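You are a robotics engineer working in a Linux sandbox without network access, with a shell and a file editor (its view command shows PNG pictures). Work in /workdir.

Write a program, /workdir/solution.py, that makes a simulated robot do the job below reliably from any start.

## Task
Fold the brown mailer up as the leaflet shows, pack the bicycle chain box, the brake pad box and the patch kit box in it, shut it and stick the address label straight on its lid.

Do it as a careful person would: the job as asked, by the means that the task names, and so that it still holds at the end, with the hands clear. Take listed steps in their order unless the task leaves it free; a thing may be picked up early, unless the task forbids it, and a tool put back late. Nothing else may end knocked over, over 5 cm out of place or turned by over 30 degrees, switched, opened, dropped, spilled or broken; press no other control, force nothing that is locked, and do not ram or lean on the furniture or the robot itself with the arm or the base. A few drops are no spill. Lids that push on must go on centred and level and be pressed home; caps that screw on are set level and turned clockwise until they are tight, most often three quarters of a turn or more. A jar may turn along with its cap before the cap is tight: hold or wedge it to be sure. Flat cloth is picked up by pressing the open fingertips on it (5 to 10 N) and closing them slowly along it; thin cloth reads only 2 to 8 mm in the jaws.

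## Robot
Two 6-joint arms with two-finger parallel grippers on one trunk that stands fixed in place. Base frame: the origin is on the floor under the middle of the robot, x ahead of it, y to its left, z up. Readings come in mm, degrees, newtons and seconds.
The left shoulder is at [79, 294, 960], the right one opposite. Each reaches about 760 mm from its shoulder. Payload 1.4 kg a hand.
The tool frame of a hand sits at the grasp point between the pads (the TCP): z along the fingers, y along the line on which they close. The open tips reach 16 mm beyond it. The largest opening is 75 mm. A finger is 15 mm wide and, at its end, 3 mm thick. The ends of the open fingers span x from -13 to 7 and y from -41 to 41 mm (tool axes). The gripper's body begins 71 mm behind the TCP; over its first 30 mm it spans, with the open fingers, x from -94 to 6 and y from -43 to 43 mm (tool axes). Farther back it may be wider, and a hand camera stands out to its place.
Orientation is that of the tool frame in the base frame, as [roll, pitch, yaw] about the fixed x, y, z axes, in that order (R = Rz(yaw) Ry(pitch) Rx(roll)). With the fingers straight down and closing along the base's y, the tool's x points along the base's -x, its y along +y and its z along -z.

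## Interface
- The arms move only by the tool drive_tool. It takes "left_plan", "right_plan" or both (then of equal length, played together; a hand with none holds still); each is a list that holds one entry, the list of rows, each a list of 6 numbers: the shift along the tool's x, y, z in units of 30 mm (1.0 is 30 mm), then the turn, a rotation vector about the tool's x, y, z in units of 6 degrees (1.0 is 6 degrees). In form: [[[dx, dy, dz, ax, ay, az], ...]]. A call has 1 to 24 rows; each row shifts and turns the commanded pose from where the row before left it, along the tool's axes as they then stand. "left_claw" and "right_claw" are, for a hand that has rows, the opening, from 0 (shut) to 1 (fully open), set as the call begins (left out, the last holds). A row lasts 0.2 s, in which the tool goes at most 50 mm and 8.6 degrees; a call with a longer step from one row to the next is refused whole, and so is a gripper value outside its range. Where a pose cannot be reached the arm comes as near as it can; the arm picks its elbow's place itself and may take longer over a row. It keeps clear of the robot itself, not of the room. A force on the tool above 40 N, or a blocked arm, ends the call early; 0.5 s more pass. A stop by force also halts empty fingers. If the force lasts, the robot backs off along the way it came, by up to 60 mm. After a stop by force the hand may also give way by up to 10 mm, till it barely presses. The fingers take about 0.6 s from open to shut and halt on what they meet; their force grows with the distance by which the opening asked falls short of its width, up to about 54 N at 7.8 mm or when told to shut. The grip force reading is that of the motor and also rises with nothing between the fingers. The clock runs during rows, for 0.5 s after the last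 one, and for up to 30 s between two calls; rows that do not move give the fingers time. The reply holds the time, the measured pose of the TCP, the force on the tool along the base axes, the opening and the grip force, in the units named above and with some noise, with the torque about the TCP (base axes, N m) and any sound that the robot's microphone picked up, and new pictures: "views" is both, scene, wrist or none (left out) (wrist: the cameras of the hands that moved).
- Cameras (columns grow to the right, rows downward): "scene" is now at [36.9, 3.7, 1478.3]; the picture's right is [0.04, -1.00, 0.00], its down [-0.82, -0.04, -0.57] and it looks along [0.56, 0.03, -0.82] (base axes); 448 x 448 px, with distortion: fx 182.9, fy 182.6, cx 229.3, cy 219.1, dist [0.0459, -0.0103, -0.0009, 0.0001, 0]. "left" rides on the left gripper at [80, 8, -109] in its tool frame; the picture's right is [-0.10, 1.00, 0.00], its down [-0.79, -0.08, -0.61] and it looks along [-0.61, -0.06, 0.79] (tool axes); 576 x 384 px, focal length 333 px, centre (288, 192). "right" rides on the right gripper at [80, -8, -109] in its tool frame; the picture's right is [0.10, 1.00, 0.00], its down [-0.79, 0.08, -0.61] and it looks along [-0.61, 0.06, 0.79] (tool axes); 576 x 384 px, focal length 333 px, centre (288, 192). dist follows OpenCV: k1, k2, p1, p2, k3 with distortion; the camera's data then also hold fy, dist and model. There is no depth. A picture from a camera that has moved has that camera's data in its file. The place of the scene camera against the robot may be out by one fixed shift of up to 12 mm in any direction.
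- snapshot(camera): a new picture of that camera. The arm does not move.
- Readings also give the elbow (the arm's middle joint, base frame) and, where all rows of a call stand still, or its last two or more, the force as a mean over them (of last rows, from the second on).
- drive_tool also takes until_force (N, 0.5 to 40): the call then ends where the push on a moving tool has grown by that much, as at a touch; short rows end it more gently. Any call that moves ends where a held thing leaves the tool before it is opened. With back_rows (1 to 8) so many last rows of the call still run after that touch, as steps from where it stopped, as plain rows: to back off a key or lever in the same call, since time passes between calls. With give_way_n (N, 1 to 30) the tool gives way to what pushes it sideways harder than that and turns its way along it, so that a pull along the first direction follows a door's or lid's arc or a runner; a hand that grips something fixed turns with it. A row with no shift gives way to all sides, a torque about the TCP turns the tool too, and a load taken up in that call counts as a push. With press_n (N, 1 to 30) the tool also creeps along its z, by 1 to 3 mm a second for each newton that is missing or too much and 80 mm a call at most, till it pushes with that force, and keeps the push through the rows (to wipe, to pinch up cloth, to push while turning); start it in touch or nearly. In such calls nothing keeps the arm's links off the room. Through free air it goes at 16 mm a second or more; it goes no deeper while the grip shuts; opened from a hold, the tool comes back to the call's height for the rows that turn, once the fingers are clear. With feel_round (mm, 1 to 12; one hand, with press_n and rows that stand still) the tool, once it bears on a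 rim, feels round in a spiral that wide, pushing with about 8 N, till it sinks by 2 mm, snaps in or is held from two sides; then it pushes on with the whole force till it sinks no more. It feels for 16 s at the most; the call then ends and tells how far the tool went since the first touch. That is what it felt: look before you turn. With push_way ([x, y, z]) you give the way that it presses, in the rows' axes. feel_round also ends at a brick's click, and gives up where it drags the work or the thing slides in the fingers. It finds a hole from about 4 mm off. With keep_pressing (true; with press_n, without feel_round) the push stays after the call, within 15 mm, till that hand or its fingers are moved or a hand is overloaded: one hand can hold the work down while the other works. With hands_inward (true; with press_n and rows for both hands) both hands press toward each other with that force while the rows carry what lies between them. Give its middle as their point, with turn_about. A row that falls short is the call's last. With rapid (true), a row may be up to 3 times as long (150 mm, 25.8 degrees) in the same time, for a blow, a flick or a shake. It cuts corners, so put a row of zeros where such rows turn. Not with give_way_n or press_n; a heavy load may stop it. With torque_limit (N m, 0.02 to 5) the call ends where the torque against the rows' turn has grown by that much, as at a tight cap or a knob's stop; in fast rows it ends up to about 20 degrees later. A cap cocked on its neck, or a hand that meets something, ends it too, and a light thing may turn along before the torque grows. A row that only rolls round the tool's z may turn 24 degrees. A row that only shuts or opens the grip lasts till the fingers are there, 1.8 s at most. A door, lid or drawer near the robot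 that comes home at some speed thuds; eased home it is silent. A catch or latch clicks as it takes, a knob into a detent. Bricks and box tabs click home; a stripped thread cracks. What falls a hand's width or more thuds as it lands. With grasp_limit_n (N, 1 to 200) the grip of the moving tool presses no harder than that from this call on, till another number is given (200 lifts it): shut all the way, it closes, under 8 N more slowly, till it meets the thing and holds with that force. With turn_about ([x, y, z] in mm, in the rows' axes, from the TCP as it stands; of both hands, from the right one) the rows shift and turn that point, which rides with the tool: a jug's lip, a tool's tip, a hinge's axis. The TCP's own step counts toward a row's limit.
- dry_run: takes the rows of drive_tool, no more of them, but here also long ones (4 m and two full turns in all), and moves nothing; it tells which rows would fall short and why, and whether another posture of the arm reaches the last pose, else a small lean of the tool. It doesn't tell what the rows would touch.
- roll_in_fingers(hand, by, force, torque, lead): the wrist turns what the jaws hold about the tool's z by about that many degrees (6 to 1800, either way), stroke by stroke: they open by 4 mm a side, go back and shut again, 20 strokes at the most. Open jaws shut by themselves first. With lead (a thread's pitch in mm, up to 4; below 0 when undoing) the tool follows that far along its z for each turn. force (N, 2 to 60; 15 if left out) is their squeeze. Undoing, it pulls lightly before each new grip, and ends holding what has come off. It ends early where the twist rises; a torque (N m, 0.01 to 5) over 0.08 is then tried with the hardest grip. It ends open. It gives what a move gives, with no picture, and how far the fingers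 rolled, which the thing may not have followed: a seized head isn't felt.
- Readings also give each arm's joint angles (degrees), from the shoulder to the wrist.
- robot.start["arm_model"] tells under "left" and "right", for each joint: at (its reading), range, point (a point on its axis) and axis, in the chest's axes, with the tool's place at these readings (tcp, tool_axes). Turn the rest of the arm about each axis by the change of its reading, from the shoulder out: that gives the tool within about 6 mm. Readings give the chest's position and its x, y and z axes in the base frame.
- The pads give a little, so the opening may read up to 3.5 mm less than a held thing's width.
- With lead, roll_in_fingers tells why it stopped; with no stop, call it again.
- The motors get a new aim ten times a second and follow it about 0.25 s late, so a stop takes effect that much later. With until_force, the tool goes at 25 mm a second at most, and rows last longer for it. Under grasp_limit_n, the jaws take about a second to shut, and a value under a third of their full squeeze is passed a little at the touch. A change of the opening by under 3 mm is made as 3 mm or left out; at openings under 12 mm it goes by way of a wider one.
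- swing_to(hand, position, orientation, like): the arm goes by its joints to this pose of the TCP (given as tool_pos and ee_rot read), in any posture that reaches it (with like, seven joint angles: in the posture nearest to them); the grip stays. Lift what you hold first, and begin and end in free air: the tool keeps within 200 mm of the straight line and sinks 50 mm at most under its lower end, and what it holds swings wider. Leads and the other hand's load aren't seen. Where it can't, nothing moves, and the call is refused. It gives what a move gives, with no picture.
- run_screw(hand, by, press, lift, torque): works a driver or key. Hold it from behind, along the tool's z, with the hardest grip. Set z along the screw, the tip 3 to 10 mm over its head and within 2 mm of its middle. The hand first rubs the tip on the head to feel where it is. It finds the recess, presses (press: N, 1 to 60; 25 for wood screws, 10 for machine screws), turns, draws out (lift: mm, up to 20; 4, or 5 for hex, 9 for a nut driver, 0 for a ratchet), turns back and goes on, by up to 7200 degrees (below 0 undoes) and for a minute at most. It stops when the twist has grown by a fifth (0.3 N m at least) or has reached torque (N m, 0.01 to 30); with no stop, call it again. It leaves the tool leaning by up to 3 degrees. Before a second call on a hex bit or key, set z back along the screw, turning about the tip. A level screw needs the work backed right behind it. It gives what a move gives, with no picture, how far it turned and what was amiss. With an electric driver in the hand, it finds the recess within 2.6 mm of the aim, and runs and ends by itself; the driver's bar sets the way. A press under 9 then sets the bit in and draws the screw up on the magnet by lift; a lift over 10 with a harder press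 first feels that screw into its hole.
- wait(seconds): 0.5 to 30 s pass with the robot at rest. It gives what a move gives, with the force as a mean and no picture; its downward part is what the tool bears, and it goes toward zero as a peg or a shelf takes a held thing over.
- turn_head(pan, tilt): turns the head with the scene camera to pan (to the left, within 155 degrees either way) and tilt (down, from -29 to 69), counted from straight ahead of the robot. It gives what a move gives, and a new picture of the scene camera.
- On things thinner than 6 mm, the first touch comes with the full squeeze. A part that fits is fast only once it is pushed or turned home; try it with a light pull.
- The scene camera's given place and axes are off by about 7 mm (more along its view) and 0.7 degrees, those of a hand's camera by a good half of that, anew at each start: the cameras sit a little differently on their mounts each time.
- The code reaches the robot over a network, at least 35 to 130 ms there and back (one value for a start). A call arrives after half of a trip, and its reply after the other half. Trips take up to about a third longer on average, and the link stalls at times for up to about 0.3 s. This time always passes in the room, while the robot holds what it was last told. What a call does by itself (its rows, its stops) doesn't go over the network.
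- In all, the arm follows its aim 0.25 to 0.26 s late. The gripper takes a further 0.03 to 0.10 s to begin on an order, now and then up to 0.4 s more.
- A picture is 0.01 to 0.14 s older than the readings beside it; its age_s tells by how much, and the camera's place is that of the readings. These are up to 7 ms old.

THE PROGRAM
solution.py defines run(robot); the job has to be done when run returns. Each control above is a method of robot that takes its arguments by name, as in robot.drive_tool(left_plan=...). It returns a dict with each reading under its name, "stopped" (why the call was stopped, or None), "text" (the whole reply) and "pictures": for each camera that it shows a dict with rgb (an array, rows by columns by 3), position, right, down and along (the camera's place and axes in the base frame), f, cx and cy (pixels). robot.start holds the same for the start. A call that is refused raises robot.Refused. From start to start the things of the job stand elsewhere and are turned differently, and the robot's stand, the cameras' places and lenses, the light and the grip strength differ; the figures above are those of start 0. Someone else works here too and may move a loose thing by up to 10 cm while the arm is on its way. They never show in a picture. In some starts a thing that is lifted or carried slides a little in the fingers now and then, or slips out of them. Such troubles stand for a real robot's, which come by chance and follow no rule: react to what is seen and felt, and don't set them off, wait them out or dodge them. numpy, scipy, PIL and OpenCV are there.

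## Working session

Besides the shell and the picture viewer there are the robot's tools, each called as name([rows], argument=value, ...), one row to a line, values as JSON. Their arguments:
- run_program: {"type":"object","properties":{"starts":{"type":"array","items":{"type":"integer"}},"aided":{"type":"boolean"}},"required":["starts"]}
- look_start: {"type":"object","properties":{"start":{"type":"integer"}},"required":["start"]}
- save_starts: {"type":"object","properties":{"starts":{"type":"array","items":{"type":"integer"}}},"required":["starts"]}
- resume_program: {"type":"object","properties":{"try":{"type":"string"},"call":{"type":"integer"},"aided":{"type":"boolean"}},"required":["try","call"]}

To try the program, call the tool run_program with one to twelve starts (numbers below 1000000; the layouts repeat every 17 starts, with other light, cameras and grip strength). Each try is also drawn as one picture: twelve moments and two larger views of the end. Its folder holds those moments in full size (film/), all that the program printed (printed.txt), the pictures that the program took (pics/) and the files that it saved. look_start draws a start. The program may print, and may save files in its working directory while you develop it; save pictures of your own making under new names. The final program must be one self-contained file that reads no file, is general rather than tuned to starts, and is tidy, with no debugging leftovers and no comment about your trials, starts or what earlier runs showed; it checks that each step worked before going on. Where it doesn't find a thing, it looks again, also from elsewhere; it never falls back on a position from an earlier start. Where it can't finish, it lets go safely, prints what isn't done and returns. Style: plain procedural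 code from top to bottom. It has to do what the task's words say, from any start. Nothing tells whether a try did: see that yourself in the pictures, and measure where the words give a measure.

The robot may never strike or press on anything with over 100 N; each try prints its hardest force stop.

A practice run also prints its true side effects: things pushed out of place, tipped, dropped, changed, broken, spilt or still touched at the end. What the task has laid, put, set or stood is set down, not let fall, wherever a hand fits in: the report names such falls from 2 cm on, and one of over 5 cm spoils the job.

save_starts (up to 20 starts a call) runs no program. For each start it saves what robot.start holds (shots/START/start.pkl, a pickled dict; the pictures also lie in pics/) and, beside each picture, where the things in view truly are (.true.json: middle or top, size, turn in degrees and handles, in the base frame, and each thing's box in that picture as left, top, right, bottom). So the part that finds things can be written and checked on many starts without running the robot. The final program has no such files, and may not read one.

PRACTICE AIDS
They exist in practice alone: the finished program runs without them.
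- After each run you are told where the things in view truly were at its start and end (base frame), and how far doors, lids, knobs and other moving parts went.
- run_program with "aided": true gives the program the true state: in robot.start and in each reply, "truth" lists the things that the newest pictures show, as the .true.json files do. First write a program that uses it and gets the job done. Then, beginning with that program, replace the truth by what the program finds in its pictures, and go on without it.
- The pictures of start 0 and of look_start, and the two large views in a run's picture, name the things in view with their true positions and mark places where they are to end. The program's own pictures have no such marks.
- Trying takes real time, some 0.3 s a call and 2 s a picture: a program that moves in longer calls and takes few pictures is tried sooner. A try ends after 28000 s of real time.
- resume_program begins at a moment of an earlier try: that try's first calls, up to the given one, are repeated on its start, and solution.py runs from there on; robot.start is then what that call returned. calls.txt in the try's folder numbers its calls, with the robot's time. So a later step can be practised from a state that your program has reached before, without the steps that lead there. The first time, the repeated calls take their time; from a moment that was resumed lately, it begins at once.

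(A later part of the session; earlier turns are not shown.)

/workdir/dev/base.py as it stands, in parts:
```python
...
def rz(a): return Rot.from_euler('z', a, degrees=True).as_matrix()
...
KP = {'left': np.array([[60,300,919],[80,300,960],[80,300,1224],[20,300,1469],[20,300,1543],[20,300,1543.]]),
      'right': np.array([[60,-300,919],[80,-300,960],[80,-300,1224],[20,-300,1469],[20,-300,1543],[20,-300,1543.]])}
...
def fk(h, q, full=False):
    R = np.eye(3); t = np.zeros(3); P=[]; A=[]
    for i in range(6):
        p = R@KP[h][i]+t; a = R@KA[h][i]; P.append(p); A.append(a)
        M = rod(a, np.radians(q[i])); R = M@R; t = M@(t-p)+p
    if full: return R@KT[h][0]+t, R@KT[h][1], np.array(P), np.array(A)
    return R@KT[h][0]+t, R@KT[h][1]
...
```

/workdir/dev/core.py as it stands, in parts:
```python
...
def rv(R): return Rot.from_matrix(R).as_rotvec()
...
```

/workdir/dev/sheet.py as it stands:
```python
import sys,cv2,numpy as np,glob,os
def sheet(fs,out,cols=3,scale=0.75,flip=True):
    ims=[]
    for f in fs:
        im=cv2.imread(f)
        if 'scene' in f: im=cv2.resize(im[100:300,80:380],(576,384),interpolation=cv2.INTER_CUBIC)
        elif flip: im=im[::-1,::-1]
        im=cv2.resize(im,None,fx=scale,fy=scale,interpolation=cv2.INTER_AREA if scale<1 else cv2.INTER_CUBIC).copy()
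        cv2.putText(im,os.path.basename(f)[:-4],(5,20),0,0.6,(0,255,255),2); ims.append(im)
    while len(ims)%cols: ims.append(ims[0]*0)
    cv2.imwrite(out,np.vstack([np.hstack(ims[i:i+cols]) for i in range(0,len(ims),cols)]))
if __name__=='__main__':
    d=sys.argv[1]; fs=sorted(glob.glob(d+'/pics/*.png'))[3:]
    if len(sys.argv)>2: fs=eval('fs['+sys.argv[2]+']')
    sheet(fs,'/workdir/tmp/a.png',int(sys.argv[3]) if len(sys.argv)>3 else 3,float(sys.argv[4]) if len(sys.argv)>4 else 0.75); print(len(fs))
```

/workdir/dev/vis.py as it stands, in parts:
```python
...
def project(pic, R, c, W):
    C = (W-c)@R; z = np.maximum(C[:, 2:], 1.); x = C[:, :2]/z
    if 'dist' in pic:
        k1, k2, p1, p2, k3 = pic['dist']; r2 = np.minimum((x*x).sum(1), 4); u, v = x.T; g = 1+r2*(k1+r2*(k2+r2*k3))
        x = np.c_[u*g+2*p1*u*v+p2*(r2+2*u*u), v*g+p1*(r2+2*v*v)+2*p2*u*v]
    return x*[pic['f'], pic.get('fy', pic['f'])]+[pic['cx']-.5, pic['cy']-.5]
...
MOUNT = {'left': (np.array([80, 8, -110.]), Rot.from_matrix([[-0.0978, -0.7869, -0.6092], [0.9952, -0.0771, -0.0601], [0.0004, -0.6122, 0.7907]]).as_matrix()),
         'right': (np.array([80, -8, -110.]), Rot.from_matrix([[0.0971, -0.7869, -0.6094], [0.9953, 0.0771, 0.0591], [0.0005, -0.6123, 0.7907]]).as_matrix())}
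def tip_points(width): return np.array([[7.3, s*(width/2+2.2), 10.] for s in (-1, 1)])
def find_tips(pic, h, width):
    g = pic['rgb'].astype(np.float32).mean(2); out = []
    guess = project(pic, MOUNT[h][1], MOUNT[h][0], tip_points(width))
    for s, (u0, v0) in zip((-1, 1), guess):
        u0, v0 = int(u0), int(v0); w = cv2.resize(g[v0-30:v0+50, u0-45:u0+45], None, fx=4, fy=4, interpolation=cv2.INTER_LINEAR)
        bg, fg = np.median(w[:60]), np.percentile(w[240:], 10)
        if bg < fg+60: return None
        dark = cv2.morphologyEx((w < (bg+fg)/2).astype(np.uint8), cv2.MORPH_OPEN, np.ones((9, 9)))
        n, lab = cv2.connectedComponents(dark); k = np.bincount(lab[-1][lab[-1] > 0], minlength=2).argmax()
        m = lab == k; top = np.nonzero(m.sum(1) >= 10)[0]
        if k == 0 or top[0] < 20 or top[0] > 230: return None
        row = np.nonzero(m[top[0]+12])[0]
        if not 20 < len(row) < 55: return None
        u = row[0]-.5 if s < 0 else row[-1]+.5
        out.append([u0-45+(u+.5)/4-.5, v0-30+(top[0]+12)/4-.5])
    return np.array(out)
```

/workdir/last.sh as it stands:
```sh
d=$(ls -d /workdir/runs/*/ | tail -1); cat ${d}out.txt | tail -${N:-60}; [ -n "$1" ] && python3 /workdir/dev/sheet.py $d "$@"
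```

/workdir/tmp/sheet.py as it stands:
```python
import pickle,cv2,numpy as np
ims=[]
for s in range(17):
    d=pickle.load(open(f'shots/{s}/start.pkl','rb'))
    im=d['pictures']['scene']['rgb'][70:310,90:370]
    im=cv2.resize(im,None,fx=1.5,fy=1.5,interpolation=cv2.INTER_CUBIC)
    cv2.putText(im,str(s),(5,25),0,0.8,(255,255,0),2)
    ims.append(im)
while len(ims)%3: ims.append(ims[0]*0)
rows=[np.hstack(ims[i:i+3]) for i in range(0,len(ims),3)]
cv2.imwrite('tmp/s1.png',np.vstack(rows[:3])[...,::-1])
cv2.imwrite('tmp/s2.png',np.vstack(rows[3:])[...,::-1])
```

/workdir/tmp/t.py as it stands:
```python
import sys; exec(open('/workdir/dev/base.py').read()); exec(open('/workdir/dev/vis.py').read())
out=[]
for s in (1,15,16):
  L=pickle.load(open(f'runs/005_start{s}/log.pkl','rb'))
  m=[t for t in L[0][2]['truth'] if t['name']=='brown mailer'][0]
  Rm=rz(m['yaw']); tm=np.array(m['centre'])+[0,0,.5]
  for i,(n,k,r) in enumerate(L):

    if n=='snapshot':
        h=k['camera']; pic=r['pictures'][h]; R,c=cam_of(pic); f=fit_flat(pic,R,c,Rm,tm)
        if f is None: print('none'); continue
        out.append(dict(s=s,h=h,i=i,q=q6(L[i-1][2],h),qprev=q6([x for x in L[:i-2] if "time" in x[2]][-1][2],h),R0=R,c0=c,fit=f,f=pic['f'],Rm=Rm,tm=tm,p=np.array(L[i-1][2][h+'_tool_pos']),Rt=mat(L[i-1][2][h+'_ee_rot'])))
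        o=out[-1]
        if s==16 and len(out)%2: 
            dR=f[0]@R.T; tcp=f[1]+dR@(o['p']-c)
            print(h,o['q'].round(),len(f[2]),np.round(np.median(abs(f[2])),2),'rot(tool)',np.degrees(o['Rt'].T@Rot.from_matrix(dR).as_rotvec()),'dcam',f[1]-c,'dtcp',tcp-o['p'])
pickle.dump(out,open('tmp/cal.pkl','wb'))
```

```bash
cd /workdir; sh last.sh 8: 5 0.48 | grep -v ^view
```

```text
cal [-0.   0.9 -0.1  2.6 -0.8 -0.4  3.3  2.8  1.1 -0.   0.2  0. ] [ 0. -0. -0.  0.  0.  0. -0. -0.  0.  0. -0. -0.] [453.  -21.7 -94.6] rms 0.71
cal [ 0.2  0.9 -0.1  2.6 -0.8 -0.3  3.3  2.8  1.1 -0.   0.2  0. ] [-0.1  1.1 -0.1  3.9  1.7 -0.7  1.9 -1.2 -0.4  0.6 -0.1  0.1] [452.  -23.  -94.8] rms 0.8
KEEP cal 28
right [35.2 25.5  3.5] [-4.4, -3.6, 9.9]
gap 134.37859571319817 91.26203740774311
in [  45.5 -110.3    4.8] [-17.4, 9.6, 25.6] BOX[473.0, -10.0, 751.0] -94.0 t0 fw=0 row=0 bw=0 rbe=0 lfe=0 rwt=0 rfe=0 riw=0 rlw=0 l=0
40 [ 44.4 -81.9  21.1] [-1.5, 0.2, -2.6] BOX[474.0, -10.0, 751.0] -94.0 t0 fw=0 row=0 lfe=0 bw=0 rbe=0 rwt=0 rfe=0 low=0 riw=0 rlw=0
60 [ 45.3 -70.4  30.1] [-0.2, -1.2, 0.6] BOX[474.0, -10.0, 751.0] -94.0 t0 fw=0 row=0 lfe=0 bw=0 rbe=0 rwt=0 rfe=0 low=0 riw=0 rlw=0
back [ 45.5 -94.3  19.2] [1.3, -0.5, -1.3] BOX[474.0, -9.0, 751.0] -94.0 t0 fw=0 row=0 lfe=0 bw=0 rbe=0 rwt=0 rfe=0 riw=0 low=0 rlw=0
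90 [ 44.  -49.7  42.8] [-0.9, 0.5, -0.7] BOX[474.0, -9.0, 751.0] -94.0 t0 fw=0 row=0 bw=0 rbe=0 lfe=0 rwt=0 rfe=0 low=0 riw=0 lwt=0
back [ 45.2 -83.6  26.5] [1.0, -0.6, -1.6] BOX[474.0, -9.0, 751.0] -94.0 t0 fw=0 row=0 lfe=0 bw=0 rbe=0 rwt=0 rfe=0 low=0 riw=0 rlw=0
wait [ 45.2 -83.6  26.5] [1.0, -0.6, -1.6] BOX[474.0, -9.0, 751.0] -94.0 t0 fw=0 row=0 lfe=0 bw=0 rbe=0 rwt=0 rfe=0 low=0 riw=0 rlw=0
115 [ 43.6 -30.5  42.5] [1.5, -0.6, -1.6] BOX[474.0, -9.0, 751.0] -94.0 t0 row=0 fw=0 bw=0 rbe=0 lfe=0 rwt=0 low=0 rfe=0 riw=0 lwt=0
back [ 45.6 -77.5  32. ] [0.4, -0.3, 0.0] BOX[474.0, -9.0, 751.0] -94.0 t0 fw=0 row=0 lfe=0 bw=0 rbe=0 rwt=0 rfe=0 low=0 riw=0 rlw=0
wait [ 45.6 -77.5  32. ] [0.4, -0.3, 0.0] BOX[474.0, -9.0, 751.0] -94.0 t0 fw=0 row=0 lfe=0 bw=0 rbe=0 rwt=0 rfe=0 low=0 riw=0 rlw=0
s20 [183.8  21.6  27.5] [3.3, -0.4, -1.6] BOX[474.0, -9.0, 751.0] -94.0 t0 liw=0 lwt=0 row=0 low=0 bw=0 rbe=0 rwt=0 lbe=0 rfe=0 fw=0 lfe=0
s40 [162.   21.8  55.4] [0.5, 0.2, -1.0] BOX[474.0, -9.0, 751.0] -94.0 t0 row=0 lwt=0 liw=0 bw=0 rbe=0 low=0 rwt=0 lbe=0 rfe=0 fw=0 lfe=0
s45 [118.5  21.8  30.6] [-2.7, 0.4, 0.0] BOX[474.0, -9.0, 751.0] -94.0 t0 low=0 lwt=0 row=0 lbe=0 liw=0 bw=0 rbe=0 rwt=0 lfe=0 rfe=0 fw=0
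back [122.2  24.4  23.9] [-0.5, 0.1, 0.7] BOX[474.0, -9.0, 751.0] -94.0 t0 low=0 lwt=0 row=0 lbe=0 liw=0 bw=0 rbe=0 rwt=0 lfe=0 rfe=0 fw=0
14
```

View /workdir/tmp/a.png

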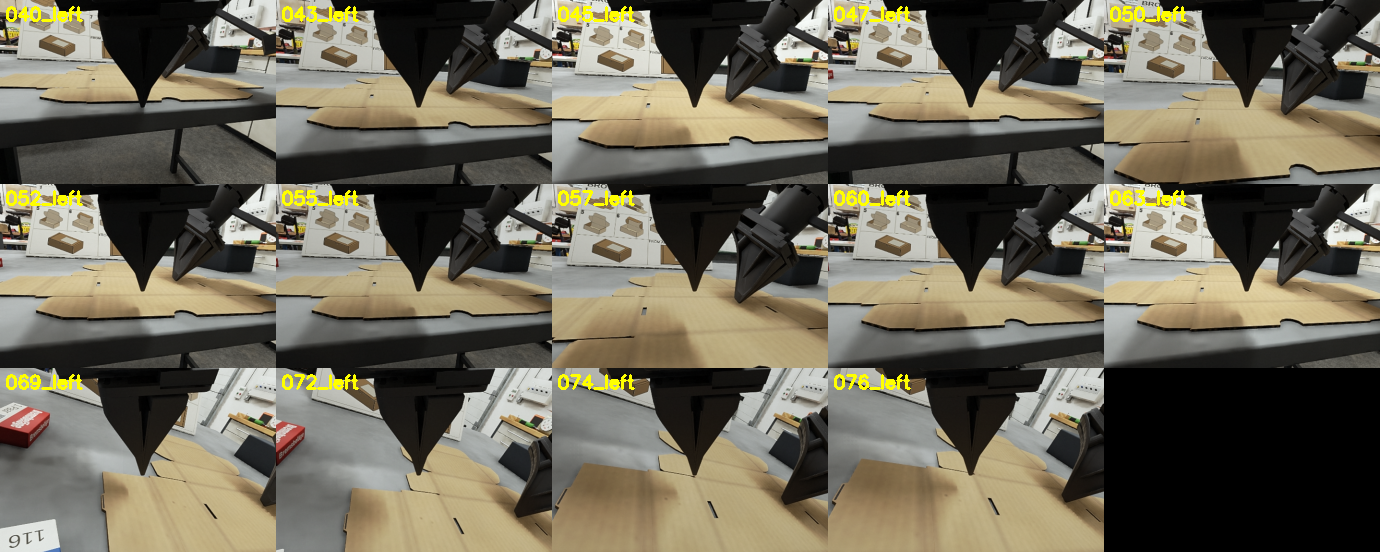

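```bash
cd /workdir; python3 tmp/t.py > /dev/null; cat > tmp/t3.py <<'E'
import sys; exec(open('/workdir/dev/base.py').read()); exec(open('/workdir/dev/vis.py').read())
np.set_printoptions(precision=2)
ex=lambda w: Rot.from_rotvec(w).as_matrix(); rv=lambda R: Rot.from_matrix(R).as_rotvec()
D=pickle.load(open('tmp/cal.pkl','rb'))
def grav(h,q):
    p,R,P,A=fk(h,q,True)
    ms=[(1,(P[1]+P[2])/2,1.2),(2,(P[2]+P[3])/2,1.0),(3,(P[3]+P[4])/2,.45),(4,P[4],.4),(5,p-R[:,2]*95-R[:,0]*44,.75)]
    return np.array([sum(A[i]@np.cross(c-P[i],[0,0,-9.81e-3*m]) for j,c,m in ms if j>=i) for i in range(6)])
blocks=dict(off=[2]*6,mount=[4]*3+[.5]*3,blank=[.3,.3,.3],comp=[.5]*6,play=[.3]*6,dirn=[.2]*6,gain=[2]*6,base=[5]*3,baserot=[1]*3,tool=[5]*3,toolrot=[2]*3)
def run(O,h,tips,use,show=False):
    sl={};n=0
    for b in use: sl[b]=slice(n,n+len(blocks[b])); n+=len(blocks[b])
    sig=np.concatenate([blocks[b] for b in use])
    for o in O:
        o['g']=grav(h,o['q']); p0,R0=fk(h,o['q']); o['dp']=o['p']-p0; o['dR']=R0.T@o['Rt']
        o['w']=np.linalg.inv(np.linalg.cholesky(o['fit'][7]*.25+np.diag([np.radians(.05)**2]*3+[.25**2]*3)))
    def res(x,raw=False):
        g=lambda b: x[sl[b]] if b in sl else np.zeros(len(blocks[b]))
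        r=[];E=[]
        mc=MOUNT[h][0]+g('mount')[:3]; mR=MOUNT[h][1]@ex(np.radians(g('mount')[3:]))
        for o in O:
            q=o['q']+g('off')+g('comp')*o['g']+g('play')*np.tanh(o['g']/.05)+g('dirn')*np.sign(o['q']-o['qprev'])+g('gain')*np.radians(o['q']-np.array([25,35,80,55,90,0]))
            p,R=fk(h,q); p=p+o['dp']; R=R@o['dR']; p=p+R@g('tool'); R=R@ex(np.radians(g('toolrot')))
            B=ex(np.radians(g('baserot'))); p=KP[h][0]+B@(p-KP[h][0])+g('base'); R=B@R
            Z=rz(g('blank')[2]); c=Z@(p+R@mc-o['tm'])+o['tm']+np.r_[g('blank')[:2],0]; Rc=Z@R@mR
            r.append(o['w']@np.r_[rv(o['fit'][0].T@Rc),c-o['fit'][1]]); v=mR.T@(np.array([0,0,10])-mc); E.append(c+Rc@v-o['fit'][1]-o['fit'][0]@v)
        if raw: return np.array(E)
        for w,t in tips: r.append((project(dict(f=332.9,cx=288,cy=192),mR,mc,tip_points(w))-t).ravel()/.3)
        return np.concatenate(r)
    s=least_squares(lambda x:np.r_[res(x),x/sig],np.zeros(n),loss='soft_l1',f_scale=2); e=res(s.x,True)
    print(' ',use[3:],'cost %.0f'%s.cost,'mad',np.median(abs(e),0))
    if show: print('     ',' '.join(f'{b}{s.x[sl[b]]}' for b in use))
for s in (1,15,16):
  L=pickle.load(open(f'runs/005_start{s}/log.pkl','rb'))
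  for h in ('left','right'):
    O=[o for o in D if o['s']==s and o['h']==h and len(o['fit'][2])>80 and np.linalg.norm(o['fit'][1]-o['c0'])<25]
    T=[find_tips(r['pictures'][h],h,0) for n,k,r in L[1:] if h in r['pictures']]; tips=[(0,np.median([t for t in T if t is not None],0))]
    print(s,h); b=['off','mount','blank']
    run(O,h,tips,b)
    for u in (['base'],['comp','play'],['gain'],['tool','toolrot']): run(O,h,tips,b+u)
    run(O,h,tips,b+['comp','play','base','dirn','gain'],True)
E
python3 tmp/t3.py
```

```text
1 left
  [] cost 391 mad [0.56 0.44 1.1 ]
  ['base'] cost 372 mad [0.55 0.39 1.08]
  ['comp', 'play'] cost 349 mad [0.45 0.56 1.05]
  ['gain'] cost 351 mad [0.47 0.53 1.09]
  ['tool', 'toolrot'] cost 380 mad [0.49 0.49 1.11]
  ['comp', 'play', 'base', 'dirn', 'gain'] cost 324 mad [0.46 0.36 0.93]
      off[-0.25 -0.28  0.88 -0.07  1.4  -0.45] mount[-0.19 -2.2  -0.37 -0.35  0.45  0.7 ] blank[ 0.   -0.01  0.05] comp[-0.    0.    0.02 -0.07 -0.11  0.  ] play[-0.   -0.01  0.02  0.1  -0.02  0.  ] base[ 0.96 -3.39  0.29] dirn[-0.04  0.02  0.01  0.    0.04 -0.  ] gain[ 0.05 -0.43 -0.46 -0.59 -0.2   0.06]
1 right
  [] cost 359 mad [0.69 0.6  0.47]
  ['base'] cost 268 mad [0.8  0.69 0.59]
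  ['comp', 'play'] cost 295 mad [0.61 0.77 0.54]
  ['gain'] cost 331 mad [0.65 0.78 0.55]
  ['tool', 'toolrot'] cost 352 mad [0.68 0.57 0.44]
  ['comp', 'play', 'base', 'dirn', 'gain'] cost 190 mad [0.52 0.51 0.65]
      off[-0.43 -2.65  0.37  2.4   0.86 -0.16] mount[-6.23  2.53  6.39 -0.12  0.01 -0.84] blank[0.03 0.01 0.04] comp[-0.    0.22  0.05 -0.01  0.2   0.  ] play[-0.   -0.05  0.01  0.16  0.14 -0.  ] base[11.09  4.49 -4.61] dirn[-0.05 -0.07 -0.01 -0.   -0.02 -0.03] gain[ 0.12 -1.1  -0.   -0.44  0.49 -0.01]
15 left
numpy/_core/fromnumeric.py:3860: RuntimeWarning: Mean of empty slice.
  return _methods._mean(a, axis=axis, dtype=dtype,
numpy/_core/_methods.py:144: RuntimeWarning: invalid value encountered in scalar divide
  ret = ret.dtype.type(ret / rcount)
Traceback (most recent call last):
  File "/workdir/tmp/t3.py", line 39, in <module>
    run(O,h,tips,b)
    ~~~^^^^^^^^^^^^
  File "/workdir/tmp/t3.py", line 30, in run
    s=least_squares(lambda x:np.r_[res(x),x/sig],np.zeros(n),loss='soft_l1',f_scale=2); e=res(s.x,True)
ValueError: Residuals are not finite in the initial point.
```

```bash
cd /workdir; cat > tmp/t3.py <<'E'
import sys; exec(open('/workdir/dev/base.py').read()); exec(open('/workdir/dev/vis.py').read())
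np.set_printoptions(precision=2)
ex=lambda w: Rot.from_rotvec(w).as_matrix(); rv=lambda R: Rot.from_matrix(R).as_rotvec()
D=pickle.load(open('tmp/cal.pkl','rb'))
def grav(h,q):
    p,R,P,A=fk(h,q,True)
    ms=[(1,(P[1]+P[2])/2,1.2),(2,(P[2]+P[3])/2,1.0),(3,(P[3]+P[4])/2,.45),(4,P[4],.4),(5,p-R[:,2]*95-R[:,0]*44,.75)]
    return np.array([sum(A[i]@np.cross(c-P[i],[0,0,-9.81e-3*m]) for j,c,m in ms if j>=i) for i in range(6)])
blocks=dict(off=[2]*6,mount=[4]*3+[.5]*3,blank=[.3,.3,.3],comp=[.5]*6,play=[.3]*6,dirn=[.2]*6,gain=[2]*6,base=[5]*3,f=[2],k=[5],edge=[1,1,1],sc=[1,1])
def run(O,h,tips,use,show=False):
    sl={};n=0
    for b in use: sl[b]=slice(n,n+len(blocks[b])); n+=len(blocks[b])
    sig=np.concatenate([blocks[b] for b in use])
    for o in O:
        o['g']=grav(h,o['q']); p0,R0=fk(h,o['q']); o['dp']=o['p']-p0; o['dR']=R0.T@o['Rt']
        R,c,e,P,N,tg,nn,_=o['fit']; o['face']=((((c-o['tm'])@o['Rm'])[:2]-P)*N).sum(1)>0
        lift=lambda Q: np.c_[Q,np.zeros(len(Q))]@o['Rm'].T+o['tm']; pic=dict(f=332.9,cx=288,cy=192); o['ok']=abs(e)<1.5
        f=lambda x:((project(pic,R@ex(x[:3]),c+x[3:],lift(P)))*nn).sum(1)[o['ok']]
        J=np.array([(f(d)-f(-d))/2/d.sum() for d in np.diag([1e-4]*3+[.01]*3)]).T*np.r_[[np.radians(.06)]*3,[.3]*3]
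        o['w']=np.linalg.inv(np.linalg.cholesky(J@J.T+np.eye(len(J))*.5**2))
    def res(x,raw=False):
        g=lambda b: x[sl[b]] if b in sl else np.zeros(len(blocks[b]))
        r=[]; pic=dict(f=332.9*(1+g('f')[0]/100),cx=288,cy=192,dist=[g('k')[0]/100,0,0,0,0])
        mc=MOUNT[h][0]+g('mount')[:3]; mR=MOUNT[h][1]@ex(np.radians(g('mount')[3:]))
        for o in O:
            q=o['q']+g('off')+g('comp')*o['g']+g('play')*np.tanh(o['g']/.05)+g('dirn')*np.sign(o['q']-o['qprev'])+g('gain')*np.radians(o['q']-np.array([25,35,80,55,90,0]))
            p,R=fk(h,q); p=p+o['dp']+g('base'); R=R@o['dR']
            _,_,_,P,N,tg,nn,_=o['fit']; Q=np.c_[P*(1+g('sc')/100)+N*g('edge')[0],-g('edge')[1]*o['face']]@(rz(g('blank')[2])@o['Rm']).T+o['tm']+np.r_[g('blank')[:2],0]
            e=(((project(pic,R@mR,p+R@mc,Q)-tg)*nn).sum(1)+g('edge')[2])[o['ok']]; r.append(e if raw else o['w']@e)
        if raw: return np.concatenate(r)
        for w,t in tips: r.append((project(pic,mR,mc,tip_points(w))-t).ravel()/.3)
        return np.concatenate(r)
    s=least_squares(lambda x:np.r_[res(x),x/sig],np.zeros(n),loss='soft_l1',f_scale=2,max_nfev=12); e=res(s.x,True)
    print(' ',use[3:],'cost %.0f'%s.cost,'px rms %.2f'%e.std(), ' '.join(f'{b}{s.x[sl[b]]}' for b in (use if show else use[3:])))
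for s in (1,15,16):
  L=pickle.load(open(f'runs/005_start{s}/log.pkl','rb'))
  for h in ('left','right'):
    O=[o for o in D if o['s']==s and o['h']==h and len(o['fit'][2])>80 and np.linalg.norm(o['fit'][1]-o['c0'])<25]
    T=[find_tips(r['pictures'][h],h,0) for n,k,r in L[1:] if h in r['pictures']]; T=[t for t in T if t is not None]; tips=[(0,np.median(T,0))] if T else []
    if not T: cv2.imwrite('tmp/b.png',[r['pictures'][h]['rgb'] for n,k,r in L[1:] if h in r['pictures']][3][...,::-1])
    print(s,h,len(T)); b=['off','mount','blank']
    run(O,h,tips,b); run(O,h,tips,b+['edge','sc']);  run(O,h,tips,b+['edge','sc','f','k'])
    run(O,h,tips,b+['edge','sc','f','k','comp','play','base'],True)
E
time python3 tmp/t3.py
```

```text
1 left 26
  [] cost 1314 px rms 2.28 
  ['edge', 'sc'] cost 868 px rms 2.02 edge[ 0.16  1.55 -0.06] sc[0.59 0.43]
  ['edge', 'sc', 'f', 'k'] cost 845 px rms 1.96 edge[-0.04  1.53  0.1 ] sc[0.82 0.65] f[-0.28] k[-0.41]
  ['edge', 'sc', 'f', 'k', 'comp', 'play', 'base'] cost 796 px rms 1.82 off[-0.14  0.23  0.55  0.04  1.37 -0.28] mount[ 1.   -1.99 -2.09 -0.39  0.4   0.71] blank[-0.    0.   -0.01] edge[-0.01  1.55  0.07] sc[0.97 0.79] f[-0.26] k[-0.42] comp[-0.   -0.01 -0.04  0.21 -0.32 -0.  ] play[ 0.    0.01  0.01  0.12 -0.    0.  ] base[ 0.43 -1.32 -0.45]
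1 right 26
  [] cost 1166 px rms 1.42 
  ['edge', 'sc'] cost 840 px rms 1.36 edge[ 0.09  1.65 -0.08] sc[0.52 0.51]
  ['edge', 'sc', 'f', 'k'] cost 826 px rms 1.36 edge[ 0.04  1.72 -0.06] sc[0.63 0.64] f[-0.07] k[-0.37]
  ['edge', 'sc', 'f', 'k', 'comp', 'play', 'base'] cost 683 px rms 0.98 off[-0.38 -0.21  0.49  1.88  0.86 -0.13] mount[-4.9   2.38  4.72 -0.25  0.02 -0.79] blank[-0.45 -0.08 -0.11] edge[ 0.06  1.76 -0.09] sc[0.56 0.59] f[-0.04] k[-0.38] comp[-0.    0.    0.04  0.28 -0.75 -0.  ] play[ 0.   -0.01  0.01  0.16  0.1   0.  ] base[ 9.97  3.53 -2.81]
15 left 0
  [] cost 939 px rms 1.29 
  ['edge', 'sc'] cost 648 px rms 1.16 edge[-0.    1.47 -0.03] sc[0.75 0.72]
  ['edge', 'sc', 'f', 'k'] cost 624 px rms 1.11 edge[-0.22  1.49  0.12] sc[1.02 0.97] f[-0.28] k[-0.45]
  ['edge', 'sc', 'f', 'k', 'comp', 'play', 'base'] cost 561 px rms 0.95 off[ 0.04 -0.14 -0.01  0.59  0.36  2.14] mount[-0.47 -4.96 -1.18 -0.29  0.08  0.11] blank[-0.01 -0.01  0.07] edge[-0.15  1.53  0.05] sc[1.1  1.04] f[-0.2] k[-0.44] comp[-0.    0.02 -0.05  0.3   0.38  0.  ] play[-0.   -0.   -0.    0.16  0.01 -0.  ] base[ 1.81  1.88 -2.78]
15 right 26
  [] cost 1445 px rms 1.04 
  ['edge', 'sc'] cost 798 px rms 1.08 edge[-0.18  1.75  0.19] sc[0.3  0.33]
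  ['edge', 'sc', 'f', 'k'] cost 779 px rms 1.05 edge[-0.42  1.63  0.4 ] sc[0.38 0.36] f[-0.42] k[-0.4]
  ['edge', 'sc', 'f', 'k', 'comp', 'play', 'base'] cost 708 px rms 0.96 off[-0.67  0.19 -1.12 -1.45 -1.31 -0.25] mount[ 0.8  -0.7   0.19  0.19 -0.   -0.49] blank[0.02 0.   0.14] edge[-0.45  1.61  0.42] sc[0.27 0.28] f[-0.4] k[-0.4] comp[ 0.    0.03  0.11  0.23 -0.17 -0.  ] play[ 0.    0.   -0.02  0.05  0.02 -0.  ] base[-9.57 -0.43 -2.02]
16 left 26
  [] cost 1186 px rms 1.00 
  ['edge', 'sc'] cost 627 px rms 0.89 edge[ 0.07  1.94 -0.04] sc[0.09 0.06]
  ['edge', 'sc', 'f', 'k'] cost 600 px rms 0.87 edge[-0.18  1.91  0.16] sc[0.26 0.2 ] f[-0.35] k[-0.48]
  ['edge', 'sc', 'f', 'k', 'comp', 'play', 'base'] cost 522 px rms 0.75 off[ 0.34 -0.34  0.51 -2.26  0.35  0.74] mount[ 0.58 -0.03  0.1  -0.19 -0.12 -0.13] blank[ 0.45 -0.11 -0.93] edge[-0.14  1.9   0.13] sc[0.63 0.56] f[-0.33] k[-0.46] comp[-0.    0.02 -0.07  0.17  0.18  0.  ] play[-0.    0.05  0.01  0.12  0.    0.  ] base[-6.61  3.02 -0.45]
16 right 26
  [] cost 1380 px rms 1.05 
  ['edge', 'sc'] cost 745 px rms 1.03 edge[-0.05  1.92 -0.03] sc[0.07 0.1 ]
  ['edge', 'sc', 'f', 'k'] cost 703 px rms 1.00 edge[-0.14  2.1  -0.05] sc[0.11 0.09] f[-0.16] k[-0.7]
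  ['edge', 'sc', 'f', 'k', 'comp', 'play', 'base'] cost 690 px rms 0.94 off[-0.24  0.71 -0.85 -0.01 -1.01  2.47] mount[-0.71 -0.64  2.22 -0.05  0.01 -0.01] blank[-0.01  0.02 -0.16] edge[-0.13  2.11 -0.06] sc[0.11 0.07] f[-0.15] k[-0.71] comp[ 0.   -0.02  0.25  0.09 -0.04  0.  ] play[ 0.    0.02 -0.02  0.02  0.01 -0.  ] base[ 3.59 -5.59  1.29]
real	0m45.534s
user	1m11.043s
sys	0m0.455s
```

```bash
cd /workdir; python3 -c "
import cv2
im=cv2.imread('tmp/b.png'); print(im[150:175:3,280:316:3].mean(2).astype(int))"
```

```text
[[170 170 173  98  25  22  24  24 106 174 169 168]
 [171 170 174  40  24  25  28  26  29 171 166 171]
 [167 172 158  23  25  25  28  24  21 128 169 170]
 [169 172  99  24  26  25  29  25  24  42 174 168]
 [163 175  38  27  24  23  25  25  25  19 147 169]
 [158 149  23  25  23  23  27  25  26  23  72 174]
 [170 101  25  25  27  24  23  26  26  27  20 162]
 [173  41  26  26  23  25  25  26  28  25  23  92]
 [159  25  26  25  25  23  21  27  27  25  27  23]]
```

```bash
cd /workdir; python3 - <<'E'
exec(open('/workdir/dev/base.py').read()); exec(open('/workdir/dev/vis.py').read().replace("        if not 20 < len(row)","        print(top[0],len(row))\n        if not 20 < len(row)"))
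im=cv2.imread('tmp/b.png'); print(im[140:154:1,285:308:1].mean(2).astype(int))
print(find_tips(dict(rgb=im[...,::-1],f=332.9,cx=288,cy=192),'left',0))
E
```

```text
[[167 169 172 172 169 169 170 171 171 173 173 173 172 169 170 172 173 172 171 171 169 168 167]
 [168 170 172 172 169 168 169 170 171 173 173 173 173 170 170 172 174 173 172 172 170 169 168]
 [169 171 173 173 171 169 169 171 172 172 173 173 173 171 170 172 173 173 172 171 171 170 169]
 [170 171 172 174 172 170 171 172 173 174 173 172 172 170 171 173 174 173 172 170 169 169 170]
 [171 171 173 173 173 171 171 172 173 173 172 172 174 173 175 179 179 178 173 168 169 170 171]
 [170 170 171 171 173 174 173 171 173 175 175 176 179 178 172 171 172 173 174 170 170 170 171]
 [171 170 169 171 172 170 163 152 157 169 172 171 170 163 134 111 110 134 162 172 171 171 171]
 [172 171 170 172 164 136 106  90 104 129 134 130 117 103  72  42  42  81 132 165 172 172 171]
 [170 170 171 171 147  94  44  27  42  66  70  66  53  37  26  18  19  41  94 147 170 173 172]
 [170 173 176 166 119  57  23  20  21  25  26  24  22  20  23  23  23  24  67 130 170 176 172]
 [171 173 175 157  98  37  23  25  23  22  22  21  22  24  27  26  24  21  43 106 165 179 174]
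 [172 175 171 138  78  30  24  25  25  24  24  23  24  27  32  27  24  22  27  75 140 175 177]
 [174 177 166 117  57  27  25  25  26  25  24  25  26  29  32  27  24  22  20  44 110 165 176]
 [175 174 154  98  40  25  25  24  25  26  25  24  25  28  31  28  26  25  21  29  85 147 171]]
92 58
None
```

```bash
cd /workdir && ls && cat build.sh && cat last.sh && wc -l dev/*.py && ls runs
```

```text
__pycache__
build.sh
dev
last.sh
pics
runs
shots
solution.py
start0
tmp
cd /workdir; cat dev/base.py dev/vis.py dev/core.py "$@" dev/log.py > solution.py; python3 -m py_compile solution.py
d=$(ls -d /workdir/runs/*/ | tail -1); cat ${d}out.txt | tail -${N:-60}; [ -n "$1" ] && python3 /workdir/dev/sheet.py $d "$@"
   47 dev/base.py
  151 dev/core.py
   29 dev/e1.py
   22 dev/e2.py
   19 dev/e3.py
   35 dev/e4.py
   18 dev/kin.py
   17 dev/log.py
   15 dev/sheet.py
   78 dev/vis.py
  431 total
002_start1
003_start16
004_start16
005_start1
005_start15
005_start16
006_start1
007_start1
008_start1
009_start2
```

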